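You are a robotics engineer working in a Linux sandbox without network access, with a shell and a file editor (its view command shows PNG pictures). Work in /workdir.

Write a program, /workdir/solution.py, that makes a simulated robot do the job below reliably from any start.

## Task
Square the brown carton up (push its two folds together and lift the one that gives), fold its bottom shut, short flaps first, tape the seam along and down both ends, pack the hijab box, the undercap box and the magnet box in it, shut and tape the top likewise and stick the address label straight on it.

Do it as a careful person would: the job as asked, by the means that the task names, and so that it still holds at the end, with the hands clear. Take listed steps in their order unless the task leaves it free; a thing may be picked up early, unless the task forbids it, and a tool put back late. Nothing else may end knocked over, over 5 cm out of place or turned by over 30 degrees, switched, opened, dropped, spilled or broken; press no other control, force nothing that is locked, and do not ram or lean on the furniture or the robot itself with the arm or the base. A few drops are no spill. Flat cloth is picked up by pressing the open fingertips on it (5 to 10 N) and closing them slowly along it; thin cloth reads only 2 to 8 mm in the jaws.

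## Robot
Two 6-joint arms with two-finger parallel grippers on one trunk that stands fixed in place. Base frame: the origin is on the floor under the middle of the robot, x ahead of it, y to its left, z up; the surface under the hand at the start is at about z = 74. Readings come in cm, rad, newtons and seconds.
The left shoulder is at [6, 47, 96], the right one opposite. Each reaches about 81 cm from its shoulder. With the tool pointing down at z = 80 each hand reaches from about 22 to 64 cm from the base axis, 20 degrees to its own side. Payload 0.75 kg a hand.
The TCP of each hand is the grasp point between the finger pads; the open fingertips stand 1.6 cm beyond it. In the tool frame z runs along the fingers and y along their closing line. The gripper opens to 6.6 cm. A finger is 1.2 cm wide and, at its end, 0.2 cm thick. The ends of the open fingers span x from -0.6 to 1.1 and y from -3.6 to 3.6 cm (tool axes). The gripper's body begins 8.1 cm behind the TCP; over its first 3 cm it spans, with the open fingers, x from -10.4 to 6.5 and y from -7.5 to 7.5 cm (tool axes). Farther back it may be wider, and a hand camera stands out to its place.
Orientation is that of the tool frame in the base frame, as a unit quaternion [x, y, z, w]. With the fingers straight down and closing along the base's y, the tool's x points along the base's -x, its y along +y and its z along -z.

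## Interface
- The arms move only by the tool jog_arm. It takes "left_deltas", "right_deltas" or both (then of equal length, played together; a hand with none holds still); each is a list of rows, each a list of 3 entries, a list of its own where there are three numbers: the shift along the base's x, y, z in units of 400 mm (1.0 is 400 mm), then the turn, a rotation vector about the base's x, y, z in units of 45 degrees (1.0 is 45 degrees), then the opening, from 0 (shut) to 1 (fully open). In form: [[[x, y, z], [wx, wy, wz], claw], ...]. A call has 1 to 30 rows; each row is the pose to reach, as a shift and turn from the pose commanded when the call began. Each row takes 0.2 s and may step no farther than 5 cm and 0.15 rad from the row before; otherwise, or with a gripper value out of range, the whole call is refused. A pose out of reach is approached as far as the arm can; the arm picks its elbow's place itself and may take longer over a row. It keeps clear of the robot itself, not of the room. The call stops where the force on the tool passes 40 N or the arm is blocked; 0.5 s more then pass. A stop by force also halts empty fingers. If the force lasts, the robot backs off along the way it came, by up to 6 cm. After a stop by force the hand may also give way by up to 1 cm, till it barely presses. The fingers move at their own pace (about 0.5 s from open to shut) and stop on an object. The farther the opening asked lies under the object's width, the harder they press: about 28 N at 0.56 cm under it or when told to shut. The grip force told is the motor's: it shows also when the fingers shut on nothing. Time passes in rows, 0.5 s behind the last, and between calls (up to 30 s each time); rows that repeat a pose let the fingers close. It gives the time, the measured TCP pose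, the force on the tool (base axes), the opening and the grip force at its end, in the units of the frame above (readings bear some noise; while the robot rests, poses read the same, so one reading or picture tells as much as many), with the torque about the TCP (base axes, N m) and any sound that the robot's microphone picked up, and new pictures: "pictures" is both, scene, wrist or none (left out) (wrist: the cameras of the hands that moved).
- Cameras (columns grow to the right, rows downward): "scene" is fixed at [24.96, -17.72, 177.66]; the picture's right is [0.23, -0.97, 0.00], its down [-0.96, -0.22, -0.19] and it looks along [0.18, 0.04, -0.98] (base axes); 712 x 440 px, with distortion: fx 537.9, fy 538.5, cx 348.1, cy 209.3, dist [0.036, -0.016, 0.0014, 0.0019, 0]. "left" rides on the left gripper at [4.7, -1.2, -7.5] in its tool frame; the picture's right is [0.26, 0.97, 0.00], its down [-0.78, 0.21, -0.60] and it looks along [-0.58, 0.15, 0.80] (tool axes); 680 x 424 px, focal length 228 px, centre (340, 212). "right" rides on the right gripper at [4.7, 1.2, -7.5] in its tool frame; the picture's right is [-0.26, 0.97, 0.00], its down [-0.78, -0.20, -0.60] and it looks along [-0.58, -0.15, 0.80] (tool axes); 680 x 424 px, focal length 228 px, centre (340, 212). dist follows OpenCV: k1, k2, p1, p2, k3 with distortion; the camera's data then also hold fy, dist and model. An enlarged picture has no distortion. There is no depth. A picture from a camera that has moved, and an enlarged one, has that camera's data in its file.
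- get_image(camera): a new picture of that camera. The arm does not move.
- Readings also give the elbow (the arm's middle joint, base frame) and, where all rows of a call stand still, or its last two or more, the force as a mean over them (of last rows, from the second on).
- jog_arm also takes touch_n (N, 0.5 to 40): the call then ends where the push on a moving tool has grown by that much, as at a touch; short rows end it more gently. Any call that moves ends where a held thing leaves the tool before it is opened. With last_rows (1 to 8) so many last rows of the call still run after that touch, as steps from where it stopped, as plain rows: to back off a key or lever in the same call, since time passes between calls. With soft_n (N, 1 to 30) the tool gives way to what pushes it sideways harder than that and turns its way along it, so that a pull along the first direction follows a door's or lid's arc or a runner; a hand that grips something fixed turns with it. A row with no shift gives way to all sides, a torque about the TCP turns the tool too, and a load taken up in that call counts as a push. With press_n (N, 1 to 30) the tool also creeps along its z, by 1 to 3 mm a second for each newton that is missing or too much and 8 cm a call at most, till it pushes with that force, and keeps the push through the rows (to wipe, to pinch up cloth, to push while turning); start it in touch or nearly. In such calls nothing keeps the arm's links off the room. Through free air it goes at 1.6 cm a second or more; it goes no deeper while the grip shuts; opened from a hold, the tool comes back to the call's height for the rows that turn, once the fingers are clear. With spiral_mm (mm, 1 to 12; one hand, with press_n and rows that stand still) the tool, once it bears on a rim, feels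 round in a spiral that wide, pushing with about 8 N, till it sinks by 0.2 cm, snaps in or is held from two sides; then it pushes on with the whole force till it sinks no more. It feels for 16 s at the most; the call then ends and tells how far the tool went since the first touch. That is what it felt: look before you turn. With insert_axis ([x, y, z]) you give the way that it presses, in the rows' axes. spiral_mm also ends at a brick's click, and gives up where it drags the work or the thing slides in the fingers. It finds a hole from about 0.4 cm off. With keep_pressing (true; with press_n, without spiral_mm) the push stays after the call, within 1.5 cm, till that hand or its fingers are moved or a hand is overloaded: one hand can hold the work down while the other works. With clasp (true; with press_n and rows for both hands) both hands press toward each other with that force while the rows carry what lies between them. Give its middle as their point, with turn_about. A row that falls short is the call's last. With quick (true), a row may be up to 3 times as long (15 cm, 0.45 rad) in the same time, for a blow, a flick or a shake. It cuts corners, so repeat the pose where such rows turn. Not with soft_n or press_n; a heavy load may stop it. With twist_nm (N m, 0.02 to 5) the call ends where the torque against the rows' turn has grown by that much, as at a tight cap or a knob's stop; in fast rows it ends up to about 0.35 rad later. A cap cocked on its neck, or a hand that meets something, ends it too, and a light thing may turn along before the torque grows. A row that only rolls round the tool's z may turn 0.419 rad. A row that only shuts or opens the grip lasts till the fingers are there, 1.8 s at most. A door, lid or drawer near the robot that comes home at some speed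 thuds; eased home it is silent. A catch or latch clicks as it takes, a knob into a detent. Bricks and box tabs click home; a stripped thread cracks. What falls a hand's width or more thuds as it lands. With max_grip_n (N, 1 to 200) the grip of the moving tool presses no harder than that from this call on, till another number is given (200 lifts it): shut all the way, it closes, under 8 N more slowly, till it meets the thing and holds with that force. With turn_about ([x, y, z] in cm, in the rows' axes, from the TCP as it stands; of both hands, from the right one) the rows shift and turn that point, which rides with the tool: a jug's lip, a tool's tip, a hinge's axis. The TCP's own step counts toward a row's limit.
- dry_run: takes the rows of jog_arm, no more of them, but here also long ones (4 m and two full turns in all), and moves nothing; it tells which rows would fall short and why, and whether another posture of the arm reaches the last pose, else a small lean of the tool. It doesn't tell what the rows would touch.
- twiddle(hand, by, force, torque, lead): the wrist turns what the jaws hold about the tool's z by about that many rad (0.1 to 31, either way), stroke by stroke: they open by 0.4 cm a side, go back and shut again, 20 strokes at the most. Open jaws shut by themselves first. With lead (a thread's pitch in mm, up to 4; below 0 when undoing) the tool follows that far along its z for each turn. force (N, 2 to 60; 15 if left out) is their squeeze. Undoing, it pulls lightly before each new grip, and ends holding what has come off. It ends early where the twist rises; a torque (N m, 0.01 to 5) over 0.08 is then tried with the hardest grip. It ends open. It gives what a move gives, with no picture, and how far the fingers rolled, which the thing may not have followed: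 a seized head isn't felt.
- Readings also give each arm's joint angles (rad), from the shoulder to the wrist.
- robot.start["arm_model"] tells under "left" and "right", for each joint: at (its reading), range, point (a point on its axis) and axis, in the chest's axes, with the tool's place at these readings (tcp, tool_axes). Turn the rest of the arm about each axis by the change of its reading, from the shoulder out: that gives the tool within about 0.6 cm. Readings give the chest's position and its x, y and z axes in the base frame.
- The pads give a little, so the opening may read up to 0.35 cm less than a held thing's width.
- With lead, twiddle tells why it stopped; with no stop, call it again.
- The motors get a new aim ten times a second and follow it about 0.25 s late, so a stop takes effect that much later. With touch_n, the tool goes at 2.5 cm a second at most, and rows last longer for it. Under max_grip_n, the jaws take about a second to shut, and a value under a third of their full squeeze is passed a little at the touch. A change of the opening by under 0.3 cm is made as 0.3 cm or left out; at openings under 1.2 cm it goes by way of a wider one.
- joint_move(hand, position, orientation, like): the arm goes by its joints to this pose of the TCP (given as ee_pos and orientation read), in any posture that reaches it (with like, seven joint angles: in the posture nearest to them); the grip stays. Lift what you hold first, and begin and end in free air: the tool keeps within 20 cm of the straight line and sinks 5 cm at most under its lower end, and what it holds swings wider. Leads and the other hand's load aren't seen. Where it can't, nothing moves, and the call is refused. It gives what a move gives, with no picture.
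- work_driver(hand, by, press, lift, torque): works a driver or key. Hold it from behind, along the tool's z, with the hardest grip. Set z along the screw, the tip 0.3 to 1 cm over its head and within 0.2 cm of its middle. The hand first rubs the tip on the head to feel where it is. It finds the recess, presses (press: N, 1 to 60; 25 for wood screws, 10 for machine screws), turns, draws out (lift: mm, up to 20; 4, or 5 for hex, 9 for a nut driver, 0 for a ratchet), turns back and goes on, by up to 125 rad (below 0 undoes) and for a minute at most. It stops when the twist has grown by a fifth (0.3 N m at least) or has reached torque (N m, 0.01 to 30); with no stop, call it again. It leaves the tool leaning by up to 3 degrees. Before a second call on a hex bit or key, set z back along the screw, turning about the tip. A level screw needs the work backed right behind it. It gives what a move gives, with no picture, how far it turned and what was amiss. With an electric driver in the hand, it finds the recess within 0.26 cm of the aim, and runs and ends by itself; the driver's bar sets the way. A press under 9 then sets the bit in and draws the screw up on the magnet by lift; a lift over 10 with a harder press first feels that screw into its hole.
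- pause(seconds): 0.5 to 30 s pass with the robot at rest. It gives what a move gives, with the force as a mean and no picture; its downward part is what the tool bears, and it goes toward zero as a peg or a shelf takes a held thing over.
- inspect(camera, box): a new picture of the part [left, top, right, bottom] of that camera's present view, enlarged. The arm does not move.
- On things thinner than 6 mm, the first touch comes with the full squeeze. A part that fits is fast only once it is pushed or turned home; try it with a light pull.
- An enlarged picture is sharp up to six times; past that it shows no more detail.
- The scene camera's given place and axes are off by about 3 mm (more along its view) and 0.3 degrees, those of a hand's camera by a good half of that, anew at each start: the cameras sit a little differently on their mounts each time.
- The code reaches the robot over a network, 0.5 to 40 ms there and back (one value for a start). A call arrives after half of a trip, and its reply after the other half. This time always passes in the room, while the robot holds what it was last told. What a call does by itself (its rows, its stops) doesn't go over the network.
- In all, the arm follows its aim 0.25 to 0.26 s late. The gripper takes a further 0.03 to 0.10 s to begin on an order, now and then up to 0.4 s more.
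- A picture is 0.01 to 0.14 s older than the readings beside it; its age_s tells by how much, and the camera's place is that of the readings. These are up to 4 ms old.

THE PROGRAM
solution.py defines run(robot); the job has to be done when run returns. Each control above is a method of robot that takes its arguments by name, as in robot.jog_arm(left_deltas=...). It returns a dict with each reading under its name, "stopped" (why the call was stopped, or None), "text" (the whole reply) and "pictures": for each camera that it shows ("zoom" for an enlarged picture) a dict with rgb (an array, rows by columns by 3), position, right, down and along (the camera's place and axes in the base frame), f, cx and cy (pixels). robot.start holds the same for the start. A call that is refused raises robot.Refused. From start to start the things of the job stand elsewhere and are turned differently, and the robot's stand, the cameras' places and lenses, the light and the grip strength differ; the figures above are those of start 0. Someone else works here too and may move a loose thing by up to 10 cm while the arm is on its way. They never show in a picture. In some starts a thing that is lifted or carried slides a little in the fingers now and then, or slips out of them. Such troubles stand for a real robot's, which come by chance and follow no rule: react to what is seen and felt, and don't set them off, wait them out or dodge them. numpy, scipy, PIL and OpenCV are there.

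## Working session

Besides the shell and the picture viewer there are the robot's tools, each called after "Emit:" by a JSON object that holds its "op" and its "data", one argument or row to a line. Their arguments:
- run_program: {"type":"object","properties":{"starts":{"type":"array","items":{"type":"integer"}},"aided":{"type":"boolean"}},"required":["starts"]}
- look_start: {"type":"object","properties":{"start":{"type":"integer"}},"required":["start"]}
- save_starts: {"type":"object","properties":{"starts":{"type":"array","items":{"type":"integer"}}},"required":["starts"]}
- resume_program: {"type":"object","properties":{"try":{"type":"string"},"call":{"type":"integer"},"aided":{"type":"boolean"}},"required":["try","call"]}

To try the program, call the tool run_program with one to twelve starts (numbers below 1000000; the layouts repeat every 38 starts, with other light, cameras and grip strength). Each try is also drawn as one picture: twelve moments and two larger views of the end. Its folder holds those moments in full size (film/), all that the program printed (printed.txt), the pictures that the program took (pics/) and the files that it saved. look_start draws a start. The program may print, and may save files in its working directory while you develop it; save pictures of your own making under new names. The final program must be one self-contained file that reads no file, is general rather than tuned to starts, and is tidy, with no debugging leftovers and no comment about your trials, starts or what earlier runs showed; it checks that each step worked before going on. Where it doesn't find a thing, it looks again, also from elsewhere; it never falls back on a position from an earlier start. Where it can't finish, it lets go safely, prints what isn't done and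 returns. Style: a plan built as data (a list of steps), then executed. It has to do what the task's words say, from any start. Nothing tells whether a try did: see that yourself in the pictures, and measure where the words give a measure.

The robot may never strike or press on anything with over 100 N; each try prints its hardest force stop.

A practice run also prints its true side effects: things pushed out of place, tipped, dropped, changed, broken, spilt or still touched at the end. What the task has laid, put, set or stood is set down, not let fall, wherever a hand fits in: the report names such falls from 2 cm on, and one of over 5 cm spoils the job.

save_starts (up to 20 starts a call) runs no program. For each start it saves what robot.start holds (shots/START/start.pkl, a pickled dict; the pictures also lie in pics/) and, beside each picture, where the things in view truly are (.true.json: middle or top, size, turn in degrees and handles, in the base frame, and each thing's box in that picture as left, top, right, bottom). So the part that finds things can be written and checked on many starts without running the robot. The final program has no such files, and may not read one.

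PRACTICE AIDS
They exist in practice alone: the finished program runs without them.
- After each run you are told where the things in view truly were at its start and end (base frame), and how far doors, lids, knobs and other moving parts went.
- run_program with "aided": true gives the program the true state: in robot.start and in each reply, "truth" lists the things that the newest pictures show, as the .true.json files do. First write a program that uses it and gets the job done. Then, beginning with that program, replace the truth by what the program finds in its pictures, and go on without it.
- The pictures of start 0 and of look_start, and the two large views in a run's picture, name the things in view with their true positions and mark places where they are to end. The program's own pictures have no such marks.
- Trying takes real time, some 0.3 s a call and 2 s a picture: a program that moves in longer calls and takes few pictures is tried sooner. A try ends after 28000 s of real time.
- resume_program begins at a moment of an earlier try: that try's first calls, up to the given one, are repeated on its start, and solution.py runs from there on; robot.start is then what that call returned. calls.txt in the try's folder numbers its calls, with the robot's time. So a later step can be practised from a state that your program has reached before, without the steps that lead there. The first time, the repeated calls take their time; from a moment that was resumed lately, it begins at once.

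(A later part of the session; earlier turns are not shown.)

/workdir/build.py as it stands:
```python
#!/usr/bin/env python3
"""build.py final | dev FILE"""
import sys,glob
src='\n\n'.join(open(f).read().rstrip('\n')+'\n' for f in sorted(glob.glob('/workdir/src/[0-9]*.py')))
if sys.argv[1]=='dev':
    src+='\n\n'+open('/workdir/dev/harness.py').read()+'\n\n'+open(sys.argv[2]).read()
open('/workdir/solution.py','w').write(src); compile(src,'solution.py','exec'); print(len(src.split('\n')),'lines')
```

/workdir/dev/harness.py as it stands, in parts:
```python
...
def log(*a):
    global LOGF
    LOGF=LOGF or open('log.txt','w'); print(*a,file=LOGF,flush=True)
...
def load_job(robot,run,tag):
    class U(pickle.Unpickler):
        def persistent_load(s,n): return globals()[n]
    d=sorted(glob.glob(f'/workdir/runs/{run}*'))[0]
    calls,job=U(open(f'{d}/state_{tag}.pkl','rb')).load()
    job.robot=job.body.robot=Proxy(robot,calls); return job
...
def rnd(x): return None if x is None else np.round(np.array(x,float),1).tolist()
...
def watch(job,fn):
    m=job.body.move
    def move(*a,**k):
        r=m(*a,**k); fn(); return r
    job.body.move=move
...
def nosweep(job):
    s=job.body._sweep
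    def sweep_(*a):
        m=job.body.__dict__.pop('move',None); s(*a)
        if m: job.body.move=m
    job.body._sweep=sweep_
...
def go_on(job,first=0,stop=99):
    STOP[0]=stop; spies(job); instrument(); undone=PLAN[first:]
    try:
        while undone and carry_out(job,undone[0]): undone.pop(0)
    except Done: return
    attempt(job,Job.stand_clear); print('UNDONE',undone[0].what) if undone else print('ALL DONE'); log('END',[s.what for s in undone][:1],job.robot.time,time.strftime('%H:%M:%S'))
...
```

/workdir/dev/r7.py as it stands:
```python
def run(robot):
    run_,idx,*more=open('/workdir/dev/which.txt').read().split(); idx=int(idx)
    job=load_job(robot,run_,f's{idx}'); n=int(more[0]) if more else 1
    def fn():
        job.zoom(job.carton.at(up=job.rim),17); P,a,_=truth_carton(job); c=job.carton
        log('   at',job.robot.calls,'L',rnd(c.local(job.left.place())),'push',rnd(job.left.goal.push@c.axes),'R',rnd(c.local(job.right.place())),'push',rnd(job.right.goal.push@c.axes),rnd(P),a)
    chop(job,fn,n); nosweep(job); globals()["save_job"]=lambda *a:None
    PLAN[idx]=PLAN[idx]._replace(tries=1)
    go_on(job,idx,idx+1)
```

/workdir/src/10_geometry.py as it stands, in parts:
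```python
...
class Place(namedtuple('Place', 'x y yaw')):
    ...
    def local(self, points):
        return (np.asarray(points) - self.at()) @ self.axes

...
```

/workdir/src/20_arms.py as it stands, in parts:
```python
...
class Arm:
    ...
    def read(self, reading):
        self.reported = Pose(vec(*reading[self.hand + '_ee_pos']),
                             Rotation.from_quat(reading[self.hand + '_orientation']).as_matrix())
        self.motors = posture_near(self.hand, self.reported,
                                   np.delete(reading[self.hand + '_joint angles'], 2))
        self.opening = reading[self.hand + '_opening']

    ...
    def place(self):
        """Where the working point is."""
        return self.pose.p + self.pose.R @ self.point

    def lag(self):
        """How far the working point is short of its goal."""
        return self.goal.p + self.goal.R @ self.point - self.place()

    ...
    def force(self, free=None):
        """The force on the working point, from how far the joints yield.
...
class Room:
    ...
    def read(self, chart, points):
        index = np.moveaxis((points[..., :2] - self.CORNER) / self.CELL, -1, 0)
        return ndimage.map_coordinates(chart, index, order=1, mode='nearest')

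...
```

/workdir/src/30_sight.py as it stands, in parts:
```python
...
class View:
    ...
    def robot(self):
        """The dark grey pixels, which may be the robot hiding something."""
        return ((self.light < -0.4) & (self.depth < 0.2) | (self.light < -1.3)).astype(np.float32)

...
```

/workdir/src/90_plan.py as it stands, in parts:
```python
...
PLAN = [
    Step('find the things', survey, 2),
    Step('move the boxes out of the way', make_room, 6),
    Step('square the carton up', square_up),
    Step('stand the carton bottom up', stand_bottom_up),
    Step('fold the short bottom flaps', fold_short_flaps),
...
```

Emit:
{"op": "run_program", "data": {
  "starts": [12,16,37,21,22,23,24,25],
  "aided": true
}}

```text
start 12: the program ran to its end; ended at 376 s after 133 calls; force stops 0; side effects: none; picture: runs/163_start12/film.png
truly, at the start (base frame, cm): brown carton middle [42.6, -14.0, 74.2], turned -113.0 degrees; hijab box middle [35.5, 9.5, 75.9], turned 24.0 degrees; brown carton inside top [38.6, -12.2, 81.8], turned -113.0 degrees; undercap box middle [36.9, 24.4, 75.7], turned -94.0 degrees; magnet box middle [55.3, 6.1, 75.3], turned -96.0 degrees; address label middle [50.7, 20.2, 81.5], turned -63.0 degrees; brown carton left wall middle [44.0, -10.8, 74.8], turned to 2.0 degrees (shut 90.0, open 0.0); brown carton left bottom flap middle [36.2, -7.4, 74.8], turned to 0.0 degrees (shut 90.0, open 0.0); brown carton front bottom flap middle [34.5, -10.5, 74.2], turned to 0.0 degrees (shut 90.0, open 0.0); brown carton left top flap middle [51.8, -14.1, 74.8], turned to 0.0 degrees (shut 90.0, open 0.0); brown carton front top flap middle [50.8, -17.5, 74.2], turned to 0.0 degrees (shut 90.0, open 0.0); brown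 carton back wall middle [36.7, -27.8, 75.1], turned to 178.0 degrees (shut 90.0, open 0.0); brown carton back bottom flap middle [28.6, -24.3, 75.1], turned to 0.0 degrees (shut 90.0, open 0.0); brown carton back top flap middle [44.9, -31.3, 75.1], turned to 0.0 degrees (shut 90.0, open 0.0); label feeder middle [53.0, 21.4, 77.7], turned -63.0 degrees; rung bracket middle [32.5, 35.5, 76.1], turned -94.0 degrees
truly, at the end (base frame, cm): brown carton middle [42.6, -14.0, 74.2], turned -113.0 degrees; hijab box middle [35.5, 9.5, 75.9], turned 24.0 degrees; brown carton inside top [38.6, -12.2, 81.8], turned -113.0 degrees; undercap box middle [36.9, 24.4, 75.7], turned -94.0 degrees; magnet box middle [45.5, 2.4, 75.3], turned -96.0 degrees; address label middle [50.7, 20.2, 81.5], turned -63.0 degrees; brown carton back wall middle [36.7, -27.8, 75.1], turned to 178.0 degrees (shut 90.0, open 0.0); brown carton back bottom flap middle [28.6, -24.3, 75.1], turned to 0.0 degrees (shut 90.0, open 0.0); brown carton back top flap middle [44.9, -31.3, 75.1], turned to 0.0 degrees (shut 90.0, open 0.0); red tape gun middle [44.3, -48.7, 76.9], turned 3.0 degrees; rung bracket middle [32.5, 35.5, 76.1], turned -94.0 degrees; brown carton front bottom flap middle [34.5, -10.5, 74.2], turned to 0.0 degrees (shut 90.0, open 0.0); brown carton front top flap middle [50.8, -17.5, 74.2], turned to 0.0 degrees (shut 90.0, open 0.0); brown carton left wall middle [44.0, -10.8, 74.8], turned to 2.0 degrees (shut 90.0, open 0.0); brown carton left bottom flap middle [36.2, -7.4, 74.8], turned to 0.0 degrees (shut 90.0, open 0.0); rung bracket middle [38.3, 35.5, 76.1], turned -90.0 degrees
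truly, parts that move: brown carton left wall turns from 90 (shut) to 0 (open) degrees: 2 at the start, 2 to 2 on the way, 2 at the end; brown carton left bottom flap turns from 90 (shut) to 0 (open) degrees: 0 at the start, 0 to 0 on the way, 0 at the end; brown carton front bottom flap turns from 90 (shut) to 0 (open) degrees: 0 at the start, 0 to 0 on the way, 0 at the end; brown carton left top flap turns from 90 (shut) to 0 (open) degrees: 0 at the start, 0 to 0 on the way, 0 at the end; brown carton front top flap turns from 90 (shut) to 0 (open) degrees: 0 at the start, 0 to 0 on the way, 0 at the end; brown carton back wall turns from 90 (shut) to 0 (open) degrees: 178 at the start, 178 to 178 on the way, 178 at the end; brown carton back bottom flap turns from 90 (shut) to 0 (open) degrees: 0 at the start, 0 to 0 on the way, 0 at the end; brown carton back top flap turns from 90 (shut) to 0 (open) degrees: 0 at the start, 0 to 0 on the way, 0 at the end
Trying to move the boxes out of the way: there is no room for the boxes beside the carton.
Trying to move the boxes out of the way: there is no room for the boxes beside the carton.
Trying to move the boxes out of the way: there is no room for the boxes beside the carton.
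Trying to move the boxes out of the way: there is no room for the boxes beside the carton.
Trying to move the boxes out of the way: there is no room for the boxes beside the carton.
Trying to move the boxes out of the way: there is no room for the boxes beside the carton.
UNDONE move the boxes out of the way

start 16: the program ran to its end; ended at 1070 s after 591 calls; force stops 0; side effects: none; picture: runs/163_start16/film.png
truly, at the start (base frame, cm): brown carton middle [44.2, -25.1, 74.2], turned -90.0 degrees; hijab box middle [41.6, -7.5, 75.9], turned 8.0 degrees; brown carton inside top [39.7, -25.1, 81.8], turned -90.0 degrees; undercap box middle [36.0, 6.8, 75.7], turned -3.0 degrees; magnet box middle [42.9, 17.3, 75.3], turned 164.0 degrees; address label middle [56.0, 9.0, 81.5], turned -90.0 degrees; brown carton back wall middle [44.3, -40.1, 75.1], turned to 178.0 degrees (shut 90.0, open 0.0); brown carton back top flap middle [53.2, -40.0, 75.1], turned to 0.0 degrees (shut 90.0, open 0.0); brown carton front top flap middle [53.1, -25.0, 74.2], turned to 0.0 degrees (shut 90.0, open 0.0); brown carton back bottom flap middle [35.4, -40.1, 75.1], turned to 0.0 degrees (shut 90.0, open 0.0); brown carton left wall middle [44.2, -21.6, 74.8], turned to 2.0 degrees (shut 90.0, open 0.0); brown carton left top flap middle [52.6, -21.5, 74.8], turned to 0.0 degrees (shut 90.0, open 0.0); brown carton front bottom flap middle [35.3, -25.1, 74.2], turned to 0.0 degrees (shut 90.0, open 0.0); rung bracket middle [32.5, 25.5, 76.1], turned -94.0 degrees; rung bracket middle [38.3, 25.5, 76.1], turned -90.0 degrees; brown carton left bottom flap middle [35.7, -21.6, 74.8], turned to 0.0 degrees (shut 90.0, open 0.0)
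truly, at the end (base frame, cm): brown carton middle [32.6, -22.0, 86.6], turned -43.0 degrees; hijab box middle [34.4, 19.0, 75.9], turned -15.0 degrees; brown carton inside top [37.8, -16.4, 91.1], turned -43.0 degrees; undercap box middle [46.3, 16.9, 75.7], turned 88.0 degrees; magnet box middle [57.2, 20.4, 75.3], turned 88.0 degrees; address label middle [56.0, 9.0, 81.5], turned -90.0 degrees; rung bracket middle [32.5, 25.5, 76.1], turned -94.0 degrees; rung bracket middle [38.3, 25.5, 76.1], turned -90.0 degrees; rung middle [46.5, 35.5, 75.9], turned 0.0 degrees; rung middle [46.5, 40.3, 75.9], turned 0.0 degrees; rung middle [46.5, 30.7, 75.9], turned 0.0 degrees; rung bracket middle [44.1, 25.5, 76.1], turned -86.0 degrees; rung rest middle [46.5, 35.5, 75.0], turned -90.0 degrees; red tape gun middle [48.1, -61.2, 76.9], turned 10.0 degrees; rung bracket middle [49.9, 25.5, 76.1], turned -94.0 degrees; rung bracket middle [55.7, 25.5, 76.1], turned -90.0 degrees
truly, parts that move: brown carton back wall turns from 90 (shut) to 0 (open) degrees: 178 at the start, 45 to 178 on the way, 92.6 at the end; brown carton back top flap turns from 90 (shut) to 0 (open) degrees: 0 at the start, -2.8 to 1.9 on the way, -1.2 at the end; brown carton front top flap turns from 90 (shut) to 0 (open) degrees: 0 at the start, -0.3 to 5.1 on the way, 1.7 at the end; brown carton back bottom flap turns from 90 (shut) to 0 (open) degrees: 0 at the start, -1.5 to 90.4 on the way, 90.3 at the end; brown carton left wall turns from 90 (shut) to 0 (open) degrees: 2 at the start, 2 to 135 on the way, 87.4 at the end; brown carton left top flap turns from 90 (shut) to 0 (open) degrees: 0 at the start, 0 to 0 on the way, -0 at the end; brown carton front bottom flap turns from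 90 (shut) to 0 (open) degrees: 0 at the start, -1.5 to 90.4 on the way, 90.3 at the end; brown carton left bottom flap turns from 90 (shut) to 0 (open) degrees: 0 at the start, 0 to 152.1 on the way, 91.8 at the end
Trying to tape the bottom: the tape does not cover the seam and both ends.
Trying to tape the bottom: the tape does not cover the seam and both ends.
Trying to tape the bottom: the tape does not cover the seam and both ends.
Trying to tape the bottom: the tape does not cover the seam and both ends.
UNDONE tape the bottom

start 37: the program ran to its end; ended at 701 s after 378 calls; force stops 0; side effects: none; picture: runs/163_start37/film.png
truly, at the start (base frame, cm): brown carton middle [43.5, -29.9, 74.2], turned -102.0 degrees; hijab box middle [40.3, -1.4, 75.9], turned 91.0 degrees; brown carton inside top [39.2, -29.0, 81.8], turned -102.0 degrees; undercap box middle [32.6, 12.5, 75.7], turned -27.0 degrees; magnet box middle [52.2, 20.3, 75.3], turned -4.0 degrees; address label middle [54.3, 2.0, 81.5], turned -71.0 degrees; rung bracket middle [32.5, 25.5, 76.1], turned -94.0 degrees; rung bracket middle [38.3, 25.5, 76.1], turned -90.0 degrees; label feeder middle [56.8, 2.8, 77.7], turned -71.0 degrees; rung bracket middle [44.1, 25.5, 76.1], turned -86.0 degrees; brown carton left bottom flap middle [36.0, -24.7, 74.8], turned to 0.0 degrees (shut 90.0, open 0.0); rung bracket middle [49.9, 25.5, 76.1], turned -94.0 degrees; brown carton front bottom flap middle [34.9, -28.1, 74.2], turned to 0.0 degrees (shut 90.0, open 0.0); brown carton left wall middle [44.3, -26.5, 74.8], turned to 2.0 degrees (shut 90.0, open 0.0); rung middle [46.5, 30.7, 75.9], turned 0.0 degrees; brown carton back bottom flap middle [31.7, -42.8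, 75.1], turned to 0.0 degrees (shut 90.0, open 0.0)
truly, at the end (base frame, cm): brown carton middle [24.8, -16.8, 86.6], turned -49.0 degrees; hijab box middle [43.9, 19.1, 75.9], turned -150.0 degrees; brown carton inside top [30.6, -11.7, 91.1], turned -49.0 degrees; undercap box middle [57.2, 16.9, 75.7], turned 104.0 degrees; magnet box middle [50.3, 13.1, 75.3], turned -60.0 degrees; address label middle [54.4, 2.0, 81.5], turned -71.0 degrees; rung bracket middle [32.5, 25.5, 76.1], turned -94.0 degrees; rung bracket middle [38.3, 25.5, 76.1], turned -90.0 degrees; rung middle [46.5, 35.5, 75.9], turned 0.0 degrees; rung middle [46.5, 40.3, 75.9], turned 0.0 degrees; rung middle [46.5, 30.7, 75.9], turned 0.0 degrees; rung bracket middle [44.1, 25.5, 76.1], turned -86.0 degrees; rung rest middle [46.5, 35.5, 75.0], turned -90.0 degrees; brown carton right bottom flap middle [35.5, -17.4, 91.3], turned to 89.9 degrees (shut 90.0, open 0.0); brown carton right wall middle [38.0, -20.3, 86.6], turned to 89.0 degrees (shut 90.0, open 0.0); brown carton front bottom flap middle [27.1, -14.8, 94.0], turned to 53.3 degrees (shut 90.0, open 0.0)
truly, parts that move: brown carton left bottom flap turns from 90 (shut) to 0 (open) degrees: 0 at the start, 0 to 149.2 on the way, 89.6 at the end; brown carton front bottom flap turns from 90 (shut) to 0 (open) degrees: 0 at the start, -1.5 to 90.3 on the way, 53.3 at the end; brown carton left wall turns from 90 (shut) to 0 (open) degrees: 2 at the start, 2 to 135.1 on the way, 89 at the end; brown carton back bottom flap turns from 90 (shut) to 0 (open) degrees: 0 at the start, -1.5 to 21.6 on the way, 7.7 at the end; brown carton back wall turns from 90 (shut) to 0 (open) degrees: 178 at the start, 45 to 178 on the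 way, 91 at the end; brown carton back top flap turns from 90 (shut) to 0 (open) degrees: 0 at the start, -2.7 to 2.3 on the way, -1.3 at the end; brown carton front top flap turns from 90 (shut) to 0 (open) degrees: 0 at the start, 0 to 13.5 on the way, 1.6 at the end; brown carton left top flap turns from 90 (shut) to 0 (open) degrees: 0 at the start, 0 to 5.8 on the way, 0.5 at the end
Trying to move the boxes out of the way: the fingers do not get round the hijab box.
Trying to fold the long bottom flaps: the long flaps do not fold down.
Trying to fold the long bottom flaps: the long flaps do not fold down.
Trying to fold the long bottom flaps: the long flaps do not fold down.
Trying to fold the long bottom flaps: the long flaps do not fold down.
UNDONE fold the long bottom flaps

start 21: the program ran to its end; ended at 1270 s after 686 calls; force stops 0; side effects: none; picture: runs/163_start21/film.png
truly, at the start (base frame, cm): brown carton middle [48.4, -10.8, 74.2], turned -87.0 degrees; hijab box middle [48.9, 6.4, 75.9], turned -7.0 degrees; brown carton inside top [43.9, -11.1, 81.8], turned -87.0 degrees; undercap box middle [31.3, 23.5, 75.7], turned -89.0 degrees; magnet box middle [44.5, 25.6, 75.3], turned -117.0 degrees; address label middle [57.5, 21.8, 81.5], turned -73.0 degrees; brown carton left bottom flap middle [39.7, -7.8, 74.8], turned to 0.0 degrees (shut 90.0, open 0.0); brown carton front bottom flap middle [39.5, -11.3, 74.2], turned to 0.0 degrees (shut 90.0, open 0.0); brown carton left wall middle [48.2, -7.3, 74.8], turned to 2.0 degrees (shut 90.0, open 0.0); brown carton back bottom flap middle [40.4, -26.3, 75.1], turned to 0.0 degrees (shut 90.0, open 0.0); brown carton back wall middle [49.3, -25.8, 75.1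], turned to 178.0 degrees (shut 90.0, open 0.0); brown carton left top flap middle [56.6, -6.8, 74.8], turned to 0.0 degrees (shut 90.0, open 0.0); brown carton front top flap middle [57.2, -10.3, 74.2], turned to 0.0 degrees (shut 90.0, open 0.0); rung bracket middle [32.5, 35.5, 76.1], turned -94.0 degrees; rung bracket middle [38.3, 35.5, 76.1], turned -90.0 degrees; brown carton back top flap middle [58.1, -25.2, 75.1], turned to 0.0 degrees (shut 90.0, open 0.0)
truly, at the end (base frame, cm): brown carton middle [42.0, -9.9, 79.2], turned -47.0 degrees; address label middle [38.5, -12.9, 84.5], turned -139.0 degrees; rung bracket middle [38.3, 35.5, 76.1], turned -90.0 degrees; brown carton back top flap middle [34.0, -18.2, 84.3], turned to 90.1 degrees (shut 90.0, open 0.0); brown carton right top flap middle [41.6, -20.9, 83.9], turned to 90.7 degrees (shut 90.0, open 0.0); red tape gun middle [45.9, -43.9, 76.9], turned 20.0 degrees; rung bracket middle [44.1, 35.5, 76.1], turned -86.0 degrees; brown carton back wall middle [31.2, -20.8, 79.2], turned to 92.4 degrees (shut 90.0, open 0.0); brown carton right wall middle [44.3, -23.6, 79.2], turned to 87.6 degrees (shut 90.0, open 0.0); rung middle [46.5, 40.7, 75.9], turned 0.0 degrees; rung middle [46.5, 45.5, 75.9], turned 0.0 degrees; rung bracket middle [49.9, 35.5, 76.1], turned -94.0 degrees; rung rest middle [46.5, 45.5, 75.0], turned -90.0 degrees; brown carton front top flap middle [39.3, -12.5, 84.3], turned to 90.1 degrees (shut 90.0, open 0.0); rung middle [46.5, 50.3, 75.9], turned 0.0 degrees; brown carton left top flap middle [31.7, -9.9, 83.9], turned to 89.8 degrees (shut 90.0, open 0.0)
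truly, parts that move: brown carton left bottom flap turns from 90 (shut) to 0 (open) degrees: 0 at the start, 0 to 150.7 on the way, 89.7 at the end; brown carton front bottom flap turns from 90 (shut) to 0 (open) degrees: 0 at the start, -1.5 to 90.4 on the way, 89.8 at the end; brown carton left wall turns from 90 (shut) to 0 (open) degrees: 2 at the start, 2 to 135 on the way, 87.6 at the end; brown carton back bottom flap turns from 90 (shut) to 0 (open) degrees: 0 at the start, -1.5 to 90.4 on the way, 90 at the end; brown carton back wall turns from 90 (shut) to 0 (open) degrees: 178 at the start, 45 to 178 on the way, 92.4 at the end; brown carton left top flap turns from 90 (shut) to 0 (open) degrees: 0 at the start, 0 to 146.2 on the way, 89.8 at the end; brown carton front top flap turns from 90 (shut) to 0 (open) degrees: 0 at the start, -73.5 to 90.4 on the way, 90.1 at the end; brown carton back top flap turns from 90 (shut) to 0 (open) degrees: 0 at the start, -68.1 to 90.3 on the way, 90.1 at the end
ALL DONE

start 22: the program ran to its end; ended at 1214 s after 649 calls; force stops 0; side effects: none; picture: runs/163_start22/film.png
truly, at the start (base frame, cm): brown carton middle [38.6, -7.2, 74.2], turned -85.0 degrees; hijab box middle [48.9, 30.0, 75.9], turned -92.0 degrees; brown carton inside top [34.2, -7.5, 81.8], turned -85.0 degrees; undercap box middle [47.6, 11.6, 75.7], turned 17.0 degrees; magnet box middle [34.1, 22.8, 75.3], turned -104.0 degrees; address label middle [60.0, 24.3, 81.5], turned -60.0 degrees; rung bracket middle [38.3, 40.5, 76.1], turned -90.0 degrees; brown carton left bottom flap middle [29.9, -4.4, 74.8], turned to 0.0 degrees (shut 90.0, open 0.0); brown carton front bottom flap middle [29.8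, -7.9, 74.2], turned to 0.0 degrees (shut 90.0, open 0.0); rung bracket middle [44.1, 40.5, 76.1], turned -86.0 degrees; brown carton left wall middle [38.4, -3.7, 74.8], turned to 2.0 degrees (shut 90.0, open 0.0); rung bracket middle [32.5, 40.5, 76.1], turned -94.0 degrees; rung bracket middle [49.9, 40.5, 76.1], turned -94.0 degrees; brown carton back bottom flap middle [31.0, -22.8, 75.1], turned to 0.0 degrees (shut 90.0, open 0.0); brown carton back wall middle [39.9, -22.1, 75.1], turned to 178.0 degrees (shut 90.0, open 0.0); rung middle [46.5, 45.7, 75.9], turned 0.0 degrees
truly, at the end (base frame, cm): brown carton middle [42.0, -10.2, 79.2], turned -47.0 degrees; address label middle [38.4, -13.4, 84.5], turned -139.0 degrees; rung bracket middle [32.5, 40.5, 76.1], turned -94.0 degrees; rung bracket middle [38.3, 40.5, 76.1], turned -90.0 degrees; brown carton back top flap middle [34.0, -18.4, 84.3], turned to 90.1 degrees (shut 90.0, open 0.0); brown carton right top flap middle [41.5, -21.1, 83.7], turned to 93.5 degrees (shut 90.0, open 0.0); brown carton back wall middle [31.2, -21.0, 79.2], turned to 92.4 degrees (shut 90.0, open 0.0); rung bracket middle [44.1, 40.5, 76.1], turned -86.0 degrees; brown carton right wall middle [44.2, -23.8, 79.2], turned to 87.6 degrees (shut 90.0, open 0.0); rung middle [46.5, 45.7, 75.9], turned 0.0 degrees; rung bracket middle [49.9, 40.5, 76.1], turned -94.0 degrees; rung middle [46.5, 50.5, 75.9], turned 0.0 degrees; brown carton front top flap middle [39.2, -12.7, 84.3], turned to 90.1 degrees (shut 90.0, open 0.0); rung rest middle [46.5, 50.5, 75.0], turned -90.0 degrees; brown carton left top flap middle [31.7, -10.1, 83.9], turned to 89.8 degrees (shut 90.0, open 0.0); rung middle [46.5, 55.3, 75.9],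 turned 0.0 degrees
truly, parts that move: brown carton left bottom flap turns from 90 (shut) to 0 (open) degrees: 0 at the start, 0 to 148.3 on the way, 89.7 at the end; brown carton front bottom flap turns from 90 (shut) to 0 (open) degrees: 0 at the start, -1.4 to 90.4 on the way, 90 at the end; brown carton left wall turns from 90 (shut) to 0 (open) degrees: 2 at the start, 2 to 135 on the way, 87.6 at the end; brown carton back bottom flap turns from 90 (shut) to 0 (open) degrees: 0 at the start, -1.5 to 90.4 on the way, 90 at the end; brown carton back wall turns from 90 (shut) to 0 (open) degrees: 178 at the start, 45 to 178 on the way, 92.4 at the end; brown carton back top flap turns from 90 (shut) to 0 (open) degrees: 0 at the start, -75.8 to 90.4 on the way, 90.1 at the end; brown carton left top flap turns from 90 (shut) to 0 (open) degrees: 0 at the start, 0 to 146.2 on the way, 89.8 at the end; brown carton front top flap turns from 90 (shut) to 0 (open) degrees: 0 at the start, -70.8 to 90.3 on the way, 90.1 at the end
ALL DONE

start 23: the program ran to its end; ended at 1436 s after 772 calls; force stops 0; side effects: none; picture: runs/163_start23/film.png
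truly, at the start (base frame, cm): brown carton middle [44.6, -18.8, 74.2], turned -74.0 degrees; hijab box middle [36.2, 4.6, 75.9], turned 0.0 degrees; brown carton inside top [40.4, -20.1, 81.8], turned -74.0 degrees; undercap box middle [31.3, 21.0, 75.7], turned -99.0 degrees; magnet box middle [40.8, 14.7, 75.3], turned -166.0 degrees; address label middle [63.5, 9.8, 81.5], turned -90.0 degrees; brown carton left bottom flap middle [35.5, -17.9, 74.8], turned to 0.0 degrees (shut 90.0, open 0.0); brown carton front bottom flap middle [36.1, -21.3, 74.2], turned to 0.0 degrees (shut 90.0, open 0.0); brown carton left wall middle [43.6, -15.5, 74.8], turned to 2.0 degrees (shut 90.0, open 0.0); rung bracket middle [32.5, 30.5, 76.1], turned -94.0 degrees; rung bracket middle [38.3, 30.5, 76.1], turned -90.0 degrees; rung bracket middle [44.1, 30.5, 76.1], turned -86.0 degrees; brown carton back bottom flap middle [40.4, -35.7, 75.1], turned to 0.0 degrees (shut 90.0, open 0.0); brown carton left top flap middle [51.8, -13.0, 74.8], turned to 0.0 degrees (shut 90.0, open 0.0); brown carton front top flap middle [53.2, -16.3, 74.2], turned to 0.0 degrees (shut 90.0, open 0.0); brown carton back wall middle [48.9, -33.2, 75.1], turned to 178.0 degrees (shut 90.0, open 0.0)
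truly, at the end (base frame, cm): brown carton middle [42.9, -10.0, 79.3], turned -48.0 degrees; address label middle [40.2, -14.0, 84.5], turned -136.0 degrees; rung bracket middle [32.5, 30.5, 76.1], turned -94.0 degrees; rung bracket middle [38.3, 30.5, 76.1], turned -90.0 degrees; rung bracket middle [44.1, 30.5, 76.1], turned -86.0 degrees; rung middle [46.5, 35.7, 75.9], turned 0.0 degrees; rung middle [46.5, 40.5, 75.9], turned 0.0 degrees; rung middle [46.5, 45.3, 75.9], turned 0.0 degrees; rung rest middle [46.5, 40.5, 75.0], turned -90.0 degrees; rung bracket middle [49.9, 30.5, 76.1], turned -94.0 degrees; red tape gun middle [48.5, -51.5, 76.9], turned -24.0 degrees; rung bracket middle [55.7, 30.5, 76.1], turned -90.0 degrees
truly, parts that move: brown carton left bottom flap turns from 90 (shut) to 0 (open) degrees: 0 at the start, 0 to 149.2 on the way, 89.7 at the end; brown carton front bottom flap turns from 90 (shut) to 0 (open) degrees: 0 at the start, -1.5 to 90.4 on the way, 90 at the end; brown carton left wall turns from 90 (shut) to 0 (open) degrees: 2 at the start, 2 to 135 on the way, 87.6 at the end; brown carton back bottom flap turns from 90 (shut) to 0 (open) degrees: 0 at the start, -1.5 to 90.4 on the way, 90 at the end; brown carton left top flap turns from 90 (shut) to 0 (open) degrees: 0 at the start, 0 to 150.8 on the way, 90.5 at the end; brown carton front top flap turns from 90 (shut) to 0 (open) degrees: 0 at the start, -81.6 to 90.3 on the way, 90.1 at the end; brown carton back wall turns from 90 (shut) to 0 (open) degrees: 178 at the start, 45 to 178 on the way, 92.4 at the end; brown carton back top flap turns from 90 (shut) to 0 (open) degrees: 0 at the start, -69.1 to 90.3 on the way, 89.9 at the end
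Trying to fold the long bottom flaps: the long flaps do not fold down.
Trying to fold the long bottom flaps: the long flaps do not fold down.
ALL DONE

start 24: the program ran to its end; ended at 301 s after 101 calls; force stops 0; side effects: none; picture: runs/163_start24/film.png
truly, at the start (base frame, cm): brown carton middle [50.6, -21.2, 74.2], turned -86.0 degrees; hijab box middle [47.0, -1.5, 75.9], turned -10.0 degrees; brown carton inside top [46.2, -21.5, 81.8], turned -86.0 degrees; undercap box middle [32.8, -1.4, 75.7], turned 8.0 degrees; magnet box middle [33.7, 8.2, 75.3], turned -114.0 degrees; address label middle [53.6, 11.0, 81.5], turned -67.0 degrees; brown carton back wall middle [51.7, -36.1, 75.1], turned to 178.0 degrees (shut 90.0, open 0.0); brown carton back bottom flap middle [42.8, -36.8, 75.1], turned to 0.0 degrees (shut 90.0, open 0.0); brown carton back top flap middle [60.6, -35.5, 75.1], turned to 0.0 degrees (shut 90.0, open 0.0); rung bracket middle [32.5, 25.5, 76.1], turned -94.0 degrees; brown carton front bottom flap middle [41.7, -21.8, 74.2], turned to 0.0 degrees (shut 90.0, open 0.0); rung bracket middle [38.3, 25.5, 76.1], turned -90.0 degrees; brown carton left wall middle [50.3, -17.7, 74.8], turned to 2.0 degrees (shut 90.0, open 0.0); brown carton left bottom flap middle [41.9, -18.3, 74.8], turned to 0.0 degrees (shut 90.0, open 0.0); rung bracket middle [44.1, 25.5, 76.1], turned -86.0 degrees; brown carton front top flap middle [59.5, -20.5, 74.2], turned to 0.0 degrees (shut 90.0, open 0.0)
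truly, at the end (base frame, cm): brown carton middle [50.6, -21.2, 74.2], turned -86.0 degrees; hijab box middle [47.0, -1.5, 75.9], turned -10.0 degrees; brown carton inside top [46.2, -21.5, 81.8], turned -86.0 degrees; undercap box middle [32.8, -1.4, 75.7], turned 8.0 degrees; magnet box middle [33.7, 8.2, 75.3], turned -114.0 degrees; address label middle [53.6, 11.0, 81.5], turned -67.0 degrees; rung bracket middle [32.5, 25.5, 76.1], turned -94.0 degrees; rung bracket middle [38.3, 25.5, 76.1], turned -90.0 degrees; rung middle [46.5, 35.5, 75.9], turned 0.0 degrees; rung middle [46.5, 40.3, 75.9], turned 0.0 degrees; rung middle [46.5, 30.7, 75.9], turned 0.0 degrees; rung bracket middle [44.1, 25.5, 76.1], turned -86.0 degrees; rung rest middle [46.5, 35.5, 75.0], turned -90.0 degrees; red tape gun middle [48.3, -56.4, 76.9], turned 22.0 degrees; rung bracket middle [49.9, 25.5, 76.1], turned -94.0 degrees; brown carton right bottom flap middle [43.5, -40.2, 74.4], turned to -0.0 degrees (shut 90.0, open 0.0)
truly, parts that move: brown carton back wall turns from 90 (shut) to 0 (open) degrees: 178 at the start, 178 to 178 on the way, 178 at the end; brown carton back bottom flap turns from 90 (shut) to 0 (open) degrees: 0 at the start, 0 to 0 on the way, 0 at the end; brown carton back top flap turns from 90 (shut) to 0 (open) degrees: 0 at the start, 0 to 0 on the way, 0 at the end; brown carton front bottom flap turns from 90 (shut) to 0 (open) degrees: 0 at the start, 0 to 0 on the way, 0 at the end; brown carton left wall turns from 90 (shut) to 0 (open) degrees: 2 at the start, 2 to 2 on the way, 2 at the end; brown carton left bottom flap turns from 90 (shut) to 0 (open) degrees: 0 at the start, 0 to 0 on the way, 0 at the end; brown carton front top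 flap turns from 90 (shut) to 0 (open) degrees: 0 at the start, 0 to 0 on the way, 0 at the end; brown carton left top flap turns from 90 (shut) to 0 (open) degrees: 0 at the start, 0 to 0 on the way, 0 at the end
Trying to move the boxes out of the way: there is no room for the boxes beside the carton.
Trying to move the boxes out of the way: there is no room for the boxes beside the carton.
Trying to move the boxes out of the way: there is no room for the boxes beside the carton.
Trying to move the boxes out of the way: there is no room for the boxes beside the carton.
Trying to move the boxes out of the way: there is no room for the boxes beside the carton.
Trying to move the boxes out of the way: there is no room for the boxes beside the carton.
UNDONE move the boxes out of the way

start 25: the program ran to its end; ended at 668 s after 347 calls; force stops 0; side effects: none; picture: runs/163_start25/film.png
truly, at the start (base frame, cm): brown carton middle [34.1, -23.6, 74.2], turned -82.0 degrees; hijab box middle [48.7, 1.9, 75.9], turned -79.0 degrees; brown carton inside top [29.7, -24.3, 81.8], turned -82.0 degrees; undercap box middle [35.6, 2.7, 75.7], turned 0.0 degrees; magnet box middle [33.9, -6.0, 75.3], turned 8.0 degrees; address label middle [58.3, 12.4, 81.5], turned -89.0 degrees; brown carton back wall middle [36.3, -38.5, 75.1], turned to 178.0 degrees (shut 90.0, open 0.0); brown carton back top flap middle [45.0, -37.2, 75.1], turned to 0.0 degrees (shut 90.0, open 0.0); brown carton back bottom flap middle [27.5, -39.7, 75.1], turned to 0.0 degrees (shut 90.0, open 0.0); brown carton left wall middle [33.7, -20.2, 74.8], turned to 2.0 degrees (shut 90.0, open 0.0); brown carton left bottom flap middle [25.2, -21.4, 74.8], turned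 to 0.0 degrees (shut 90.0, open 0.0); brown carton left top flap middle [42.1, -19.0, 74.8], turned to 0.0 degrees (shut 90.0, open 0.0); brown carton front top flap middle [42.9, -22.4, 74.2], turned to 0.0 degrees (shut 90.0, open 0.0); rung bracket middle [32.5, 25.5, 76.1], turned -94.0 degrees; brown carton front bottom flap middle [25.4, -24.9, 74.2], turned to 0.0 degrees (shut 90.0, open 0.0); rung bracket middle [38.3, 25.5, 76.1], turned -90.0 degrees
truly, at the end (base frame, cm): brown carton middle [28.8, -14.1, 86.6], turned -48.0 degrees; hijab box middle [45.0, 15.4, 75.9], turned 72.0 degrees; brown carton inside top [34.5, -9.0, 91.1], turned -48.0 degrees; undercap box middle [37.5, 18.0, 75.7], turned -107.0 degrees; magnet box middle [29.1, 19.8, 75.3], turned 103.0 degrees; address label middle [58.3, 12.4, 81.5], turned -89.0 degrees; rung bracket middle [32.5, 25.5, 76.1], turned -94.0 degrees; rung bracket middle [38.3, 25.5, 76.1], turned -90.0 degrees; rung middle [46.5, 35.5, 75.9], turned 0.0 degrees; rung middle [46.5, 40.3, 75.9], turned 0.0 degrees; rung middle [46.5, 30.7, 75.9], turned 0.0 degrees; rung bracket middle [44.1, 25.5, 76.1], turned -86.0 degrees; rung rest middle [46.5, 35.5, 75.0], turned -90.0 degrees; red tape gun middle [53.1, -57.2, 76.9], turned 7.0 degrees; rung bracket middle [49.9, 25.5, 76.1], turned -94.0 degrees; brown carton right wall middle [42.2, -17.6, 86.6], turned to 87.4 degrees (shut 90.0, open 0.0)
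truly, parts that move: brown carton back wall turns from 90 (shut) to 0 (open) degrees: 178 at the start, 45 to 178 on the way, 92.6 at the end; brown carton back top flap turns from 90 (shut) to 0 (open) degrees: 0 at the start, -1 to 5.1 on the way, 1.2 at the end; brown carton back bottom flap turns from 90 (shut) to 0 (open) degrees: 0 at the start, -1.4 to 12.3 on the way, 1.5 at the end; brown carton left wall turns from 90 (shut) to 0 (open) degrees: 2 at the start, 2 to 135 on the way, 87.4 at the end; brown carton left bottom flap turns from 90 (shut) to 0 (open) degrees: 0 at the start, 0 to 151 on the way, 91.3 at the end; brown carton left top flap turns from 90 (shut) to 0 (open) degrees: 0 at the start, 0 to 0 on the way, -0 at the end; brown carton front top flap turns from 90 (shut) to 0 (open) degrees: 0 at the start, -0.4 to 5.5 on the way, 1 at the end; brown carton front bottom flap turns from 90 (shut) to 0 (open) degrees: 0 at the start, -1.5 to 90.4 on the way, 53.3 at the end
Trying to fold the long bottom flaps: the long flaps do not fold down.
Trying to fold the long bottom flaps: the long flaps do not fold down.
Trying to fold the long bottom flaps: the long flaps do not fold down.
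Trying to fold the long bottom flaps: the long flaps do not fold down.
UNDONE fold the long bottom flaps
```

```bash
cd /workdir; for s in 37 25 23; do ./lg 163_start$s | awk '/^>>/{on=($2==5)} on' | sed -E 's/ (lw|rw|bw|ftf|btf|rtf|ltf): -?[0-9]+//g' | grep -v squeeze| head -12; done
```

```text
>> 5 fold the long bottom flaps call 257 t=492
   stand ([37.1 -6.9 -51.7] (0 85 0 84 0)) TRUE [36.6 -7.3 -53] {fbf: -1 rbf: 90} (86.6 90)
   confirm [0 0.3 0] -2 0.59 0.6
   stand ([35.7 -8.2 -51.8] (50 90 6 90 0)) TRUE [35.1 -8.6 -53] {fbf: 53 rbf: 90} (86.6 90)
XX call 287 Trouble(the long flaps do not fold down) fold_long_flaps:1924
   stand ([35.7 -8.2 -51.8] (50 90 6 90 0)) TRUE [35.1 -8.6 -53] {fbf: 53 rbf: 90} (86.6 90)
   confirm [0.3 0.3 0] 2 0.52 0.53
   stand ([34.4 -9.3 -51.3] (50 85 6 85 0)) TRUE [33.7 -9.4 -51] {fbf: 53 rbf: 90 bbf: 8 lbf: 90} (86.6 90)
XX call 311 Trouble(the long flaps do not fold down) fold_long_flaps:1924
   stand ([34.4 -9.2 -51.6] (50 85 6 90 0)) TRUE [33.7 -9.4 -51] {fbf: 53 rbf: 90 bbf: 8 lbf: 90} (86.6 90)
   confirm [0.5 0.4 0] 1 0.61 0.61
   !! call 322 stopped in row 5 (right hand): the held thing left the tool 
>> 5 fold the long bottom flaps call 210 t=433
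   stand ([35.8 -7.8 -52.6] (-6 85 0 85 0)) TRUE [35.3 -8.1 -53] {fbf: -1 rbf: 93} (86.6 90)
   confirm [0 0.2 0] -1 0.54 0.54
   stand ([30.9 -11.9 -57.4] (0 85 0 85 0)) TRUE [30.6 -11.6 -55] {rbf: 92 fbf: 50 bbf: 1 lbf: 91} (86.6 90)
XX call 242 Trouble(the long flaps do not fold down) fold_long_flaps:1924
   stand ([31 -11.9 -57.4] (0 85 0 85 0)) TRUE [30.6 -11.6 -55] {rbf: 92 fbf: 50 bbf: 1 lbf: 91} (86.6 90)
   confirm [0.4 0.2 0] 2 0.47 0.46
   stand ([35.7 -8.4 -49.8] (48 84 6 85 0)) TRUE [35.3 -8.1 -49] {fbf: 50 rbf: 92} (86.6 90)
   confirm [0.1 0.7 0] 0 0.51 0.5
   stand ([34.3 -9.6 -47.8] (54 84 6 90 0)) TRUE [34 -9.4 -47] {fbf: 53 rbf: 92 bbf: 2 lbf: 91} (86.6 90)
XX call 281 Trouble(the long flaps do not fold down) fold_long_flaps:1924
   stand ([34.4 -9.6 -47.5] (54 84 6 90 0)) TRUE [34 -9.4 -47] {fbf: 53 rbf: 92 bbf: 2 lbf: 91} (86.6 90)
>> 5 fold the long bottom flaps call 214 t=435
   stand ([36.6 -6.3 -54] (0 85 0 85 0)) TRUE [36.6 -5.8 -54] {fbf: -1 rbf: 92} (86.6 90)
   confirm [-0.2 0.6 0] -1 0.56 0.56
   stand ([31.4 -10.1 -58.5] (48 84 0 90 0)) TRUE [31.3 -9.4 -58] {rbf: 92 fbf: 49 bbf: 2} (86.6 90)
XX call 243 Trouble(the long flaps do not fold down) fold_long_flaps:1924
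   stand ([31.4 -10.1 -58.3] (48 84 0 90 0)) TRUE [31.3 -9.4 -58] {rbf: 92 fbf: 49} (86.6 90)
   confirm [0 0.3 0] -1 0.65 0.65
   stand ([36.9 -6.3 -53] (48 84 0 90 0)) TRUE [36.8 -5.6 -52] {fbf: 49 rbf: 92} (86.6 90)
   confirm [0 0.1 0] 0 0.43 0.43
   stand ([35.7 -7.5 -53.8] (54 84 0 90 0)) TRUE [35.7 -6.8 -53] {fbf: 53 rbf: 92} (86.6 90)
XX call 286 Trouble(the long flaps do not fold down) fold_long_flaps:1924
   stand ([35.8 -7.5 -53.5] (54 84 0 90 0)) TRUE [35.7 -6.8 -53] {fbf: 53 rbf: 92} (86.6 90)
```

```bash
cd /workdir; python build.py dev dev/r7.py; echo 163_start25 5 > dev/which.txt
```

```text
3106 lines
```

Emit:
{"op": "resume_program", "data": {
  "try": "163_start25",
  "call": 210,
  "aided": true
}}

```text
start 25: the program ran to its end; ended at 488 s after 84 calls; force stops 0; side effects: none; picture: runs/164_start25/film.png
truly, at the start (base frame, cm): brown carton middle [34.1, -23.6, 74.2], turned -82.0 degrees; hijab box middle [48.7, 1.9, 75.9], turned -79.0 degrees; brown carton inside top [29.7, -24.3, 81.8], turned -82.0 degrees; undercap box middle [35.6, 2.7, 75.7], turned 0.0 degrees; magnet box middle [33.9, -6.0, 75.3], turned 8.0 degrees; address label middle [58.3, 12.4, 81.5], turned -89.0 degrees; brown carton back wall middle [36.3, -38.5, 75.1], turned to 178.0 degrees (shut 90.0, open 0.0); brown carton back top flap middle [45.0, -37.2, 75.1], turned to 0.0 degrees (shut 90.0, open 0.0); brown carton back bottom flap middle [27.5, -39.7, 75.1], turned to 0.0 degrees (shut 90.0, open 0.0); brown carton left wall middle [33.7, -20.2, 74.8], turned to 2.0 degrees (shut 90.0, open 0.0); brown carton left bottom flap middle [25.2, -21.4, 74.8], turned to 0.0 degrees (shut 90.0, open 0.0); brown carton left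 top flap middle [42.1, -19.0, 74.8], turned to 0.0 degrees (shut 90.0, open 0.0); brown carton front top flap middle [42.9, -22.4, 74.2], turned to 0.0 degrees (shut 90.0, open 0.0); rung bracket middle [32.5, 25.5, 76.1], turned -94.0 degrees; brown carton front bottom flap middle [25.4, -24.9, 74.2], turned to 0.0 degrees (shut 90.0, open 0.0); rung bracket middle [38.3, 25.5, 76.1], turned -90.0 degrees
truly, at the end (base frame, cm): brown carton middle [29.4, -12.7, 86.6], turned -50.0 degrees; hijab box middle [45.0, 15.4, 75.9], turned 72.0 degrees; brown carton inside top [35.3, -7.8, 91.1], turned -50.0 degrees; undercap box middle [37.5, 18.0, 75.7], turned -107.0 degrees; magnet box middle [29.1, 19.8, 75.3], turned 103.0 degrees; address label middle [58.3, 12.4, 81.5], turned -89.0 degrees; brown carton front bottom flap middle [31.7, -10.7, 94.0], turned to 53.3 degrees (shut 90.0, open 0.0); brown carton right bottom flap middle [40.2, -13.6, 91.1], turned to 92.6 degrees (shut 90.0, open 0.0); brown carton right wall middle [42.6, -16.6, 86.6], turned to 88.0 degrees (shut 90.0, open 0.0); rung bracket middle [32.5, 25.5, 76.1], turned -94.0 degrees; rung bracket middle [38.3, 25.5, 76.1], turned -90.0 degrees; brown carton back bottom flap middle [39.2, -5.2, 94.0], turned to 53.0 degrees (shut 90.0, open 0.0); rung middle [46.5, 35.5, 75.9], turned 0.0 degrees; rung middle [46.5, 40.3, 75.9], turned 0.0 degrees; rung middle [46.5, 30.7, 75.9], turned 0.0 degrees; rung bracket middle [44.1, 25.5, 76.1], turned -86.0 degrees
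truly, parts that move: brown carton back wall turns from 90 (shut) to 0 (open) degrees: 178 at the start, 45 to 178 on the way, 92 at the end; brown carton back top flap turns from 90 (shut) to 0 (open) degrees: 0 at the start, 0 to 4.4 on the way, 1.6 at the end; brown carton back bottom flap turns from 90 (shut) to 0 (open) degrees: 0 at the start, -1.4 to 90.4 on the way, 53 at the end; brown carton left wall turns from 90 (shut) to 0 (open) degrees: 2 at the start, 2 to 135 on the way, 88 at the end; brown carton left bottom flap turns from 90 (shut) to 0 (open) degrees: 0 at the start, 0 to 151 on the way, 91.5 at the end; brown carton left top flap turns from 90 (shut) to 0 (open) degrees: 0 at the start, 0 to 0 on the way, -0 at the end; brown carton front top flap turns from 90 (shut) to 0 (open) degrees: 0 at the start, 0 to 2.8 on the way, 1.1 at the end; brown carton front bottom flap turns from 90 (shut) to 0 (open) degrees: 0 at the start, -1.5 to 90.4 on the way, 53.3 at the end
```

```bash
cd /workdir; ./lg 164 210 | sed -E 's/push/p/g; s/ (lw|rw|bw|rbf|lbf|rtf|ltf): [0-9]+//g' | sed -n 7,34p; ./lg 164 | tail -3
```

```text
   at 219 L [1.1 11.8 19.7] p [0 0 0] R [0.1 -12.3 22.2] p [0 0 0] [35.3 -8.1 -53] {bbf: -1 fbf: -1 btf: 1 ftf: 1}
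   at 221 L [1.1 8.7 19.1] p [0 0 0] R [-0.1 -9.2 22.5] p [0 0 0] [34.9 -8.1 -51] {bbf: 0 fbf: -1 btf: 1 ftf: 1}
   at 223 L [1 7.9 19.2] p [-0 -4 0] R [0 -7.7 22.5] p [0 4 -0.4] [34.8 -8.1 -50] {bbf: 3 fbf: 11 btf: 1 ftf: 1}
   at 225 L [1.1 8.2 19.2] p [-0 -3.6 0] R [-0.1 -7.1 22.5] p [0 3.4 -0.9] [35 -7.8 -50] {bbf: 4 fbf: 14 btf: 3 ftf: 1}
   at 227 L [1 8.4 19.2] p [-0 -3.5 0] R [-0.2 -5.9 21.9] p [0 3.6 -2.1] [35.1 -7.6 -50] {fbf: 28 bbf: 5 btf: 4}
   at 229 L [1 8.4 19.2] p [-0 -3.7 0] R [-0.2 -4.8 21.2] p [0 3.1 -3.1] [35.1 -7.6 -50] {fbf: 44 bbf: 5 btf: 4}
   at 231 L [1 8.4 19.2] p [-0 -3.8 0] R [-0.2 -3.7 20.2] p [0 2 -3.4] [35.1 -7.6 -50] {fbf: 63 bbf: 5 btf: 4}
   at 233 L [1 8.4 19.3] p [-0 -4 0] R [-0.3 -2.7 19.2] p [0 0.6 -2.2] [35.1 -7.6 -50] {fbf: 78 bbf: 5 btf: 3}
   at 235 L [1.1 8.2 19.3] p [-0 -4.1 0] R [-0.3 -2.2 18.1] p [0 0 -1.9] [35 -7.7 -50] {fbf: 90 bbf: 4 ftf: 2 btf: 2}
   at 237 L [1 8.5 21.6] p [0 0 0] R [-0.3 -2.3 18.1] p [0 0 -7] [34.9 -7.8 -50] {fbf: 90 bbf: 2 ftf: 3 btf: 1}
   at 239 L [1 7.6 21.7] p [-0 -3.9 -0.8] R [-0.3 -2.3 18] p [0 0 -7] [34.9 -7.8 -50] {fbf: 90 bbf: 8 ftf: 3 btf: 1}
   at 241 L [1 7.5 21.8] p [-0 -3.9 -1.5] R [-0.3 -2.3 18] p [0 0 -7] [34.9 -7.8 -50] {fbf: 90 bbf: 10 ftf: 3 btf: 1}
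   at 243 L [1.1 7.4 21.8] p [-0 -4.7 -1.8] R [-0.3 -2.3 18] p [0 0 -7] [34.9 -7.8 -50] {fbf: 90 bbf: 12 ftf: 3 btf: 1}
   at 245 L [1.1 7.2 21.9] p [-0 -5.3 -2] R [-0.3 -2.3 18] p [0 0 -7] [34.9 -7.8 -50] {fbf: 90 bbf: 13 ftf: 3 btf: 1}
   at 247 L [1 7.2 21.3] p [-0 -5.1 -3.6] R [-0.3 -2.3 18] p [0 0 -7] [34.9 -7.8 -50] {bbf: 15 fbf: 90 ftf: 3 btf: 1}
   at 249 L [1 6.9 21.1] p [-0 -6.4 -4.4] R [-0.3 -2.3 18] p [0 0 -7] [34.9 -7.8 -50] {bbf: 20 fbf: 90 ftf: 3}
   at 251 L [1 5.5 21] p [-0 -7.4 -5.1] R [-0.3 -2.3 18] p [0 0 -7] [34.8 -7.8 -50] {fbf: 90 bbf: 38 ftf: 3}
   at 253 L [0.9 4.9 20.4] p [-0 -5.6 -6.3] R [-0.3 -2.3 18] p [0 0 -7] [34.8 -7.8 -50] {bbf: 50 fbf: 90 ftf: 3}
   at 255 L [0.9 4.3 19.7] p [-0 -3.7 -7.1] R [-0.3 -2.3 18] p [0 0 -7] [34.8 -7.8 -50] {bbf: 63 fbf: 90 ftf: 3}
   at 257 L [0.8 3.8 18.4] p [-0 -1.8 -7.5] R [-0.3 -2.3 18] p [0 0 -7] [34.9 -7.8 -50] {bbf: 82 fbf: 90 ftf: 3 btf: 1}
   at 259 L [1 3.6 17.7] p [0 -0 -6.5] R [-0.3 -2.3 18] p [0 0 -7] [34.9 -7.8 -50] {bbf: 90 fbf: 90 btf: 1 ftf: 2}
   at 262 L [1 2.7 17.8] p [0 0 0] R [-0.3 -2.2 18] p [0 0 -7] [34.9 -7.8 -50] {bbf: 90 fbf: 90 btf: 1 ftf: 2}
   at 264 L [1 2.7 18.8] p [0 0 0] R [-0.3 -2.2 18] p [0 0 -7] [34.9 -7.8 -50] {bbf: 80 fbf: 90 ftf: 2 btf: 1}
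   at 266 L [1 3 19.7] p [0 0 0] R [-0.3 -2.2 18] p [0 0 -7] [34.9 -7.8 -50] {fbf: 90 bbf: 69 ftf: 2 btf: 1}
   at 268 L [1.1 3.7 20.6] p [0 0 0] R [-0.3 -2.2 18] p [0 0 -7] [34.9 -7.8 -50] {fbf: 90 bbf: 58 ftf: 2 btf: 1}
   at 270 L [1.1 4.9 20.8] p [0 0 0] R [-0.3 -2.2 18] p [0 0 -7] [34.9 -7.8 -50] {fbf: 90 bbf: 53 ftf: 2 btf: 1}
   at 272 L [1 5.7 21.4] p [0 0 0] R [-0.3 -2.2 18] p [0 0 -7] [34.9 -7.8 -50] {fbf: 90 bbf: 53 ftf: 2 btf: 1}
   at 274 L [1.1 6.8 21.7] p [0 0 0] R [-0.3 -2.2 18] p [0 0 -7] [34.9 -7.8 -50] {fbf: 90 bbf: 53 ftf: 2 btf: 1}
   at 292 L [1.3 7.6 28.2] push [0 0 0] R [0.1 -7.4 28.6] push [0 0 0] [35.2 -7.8 -50] {bbf: 53 fbf: 53 rbf: 93 bw: 92 lbf: 92 rw: 88 lw: 88 btf: 2 ftf: 1}
   stand ([35.6 -8 -50.4] (50 90 50 90 0)) TRUE [35.2 -7.8 -50] {fbf: 53 rbf: 93 rw: 88 bbf: 53} (86.6 90)
>> 6 tape the bottom call 294 t=488
```

```bash
cd /workdir; cat > dev/r10.py <<'E'
def run(robot):
    run_,idx,*more=open('/workdir/dev/which.txt').read().split(); idx=int(idx)
    job=load_job(robot,run_,f's{idx}')
    def fn():
        c=job.carton
        log('   at',job.robot.calls,*(f'{a.hand[0]} {rnd(c.local(a.place()))} lag {rnd(a.lag()@c.axes)} p {rnd(a.goal.push@c.axes)} F {rnd(a.force()@c.axes)}' for a in job.body.arms))
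    watch(job,fn); nosweep(job); globals()["save_job"]=lambda *a:None
    PLAN[idx]=PLAN[idx]._replace(tries=1)
    go_on(job,idx,idx+1)
E
python build.py dev dev/r10.py; echo 163_start25 5 > dev/which.txt
```

```text
3106 lines
```

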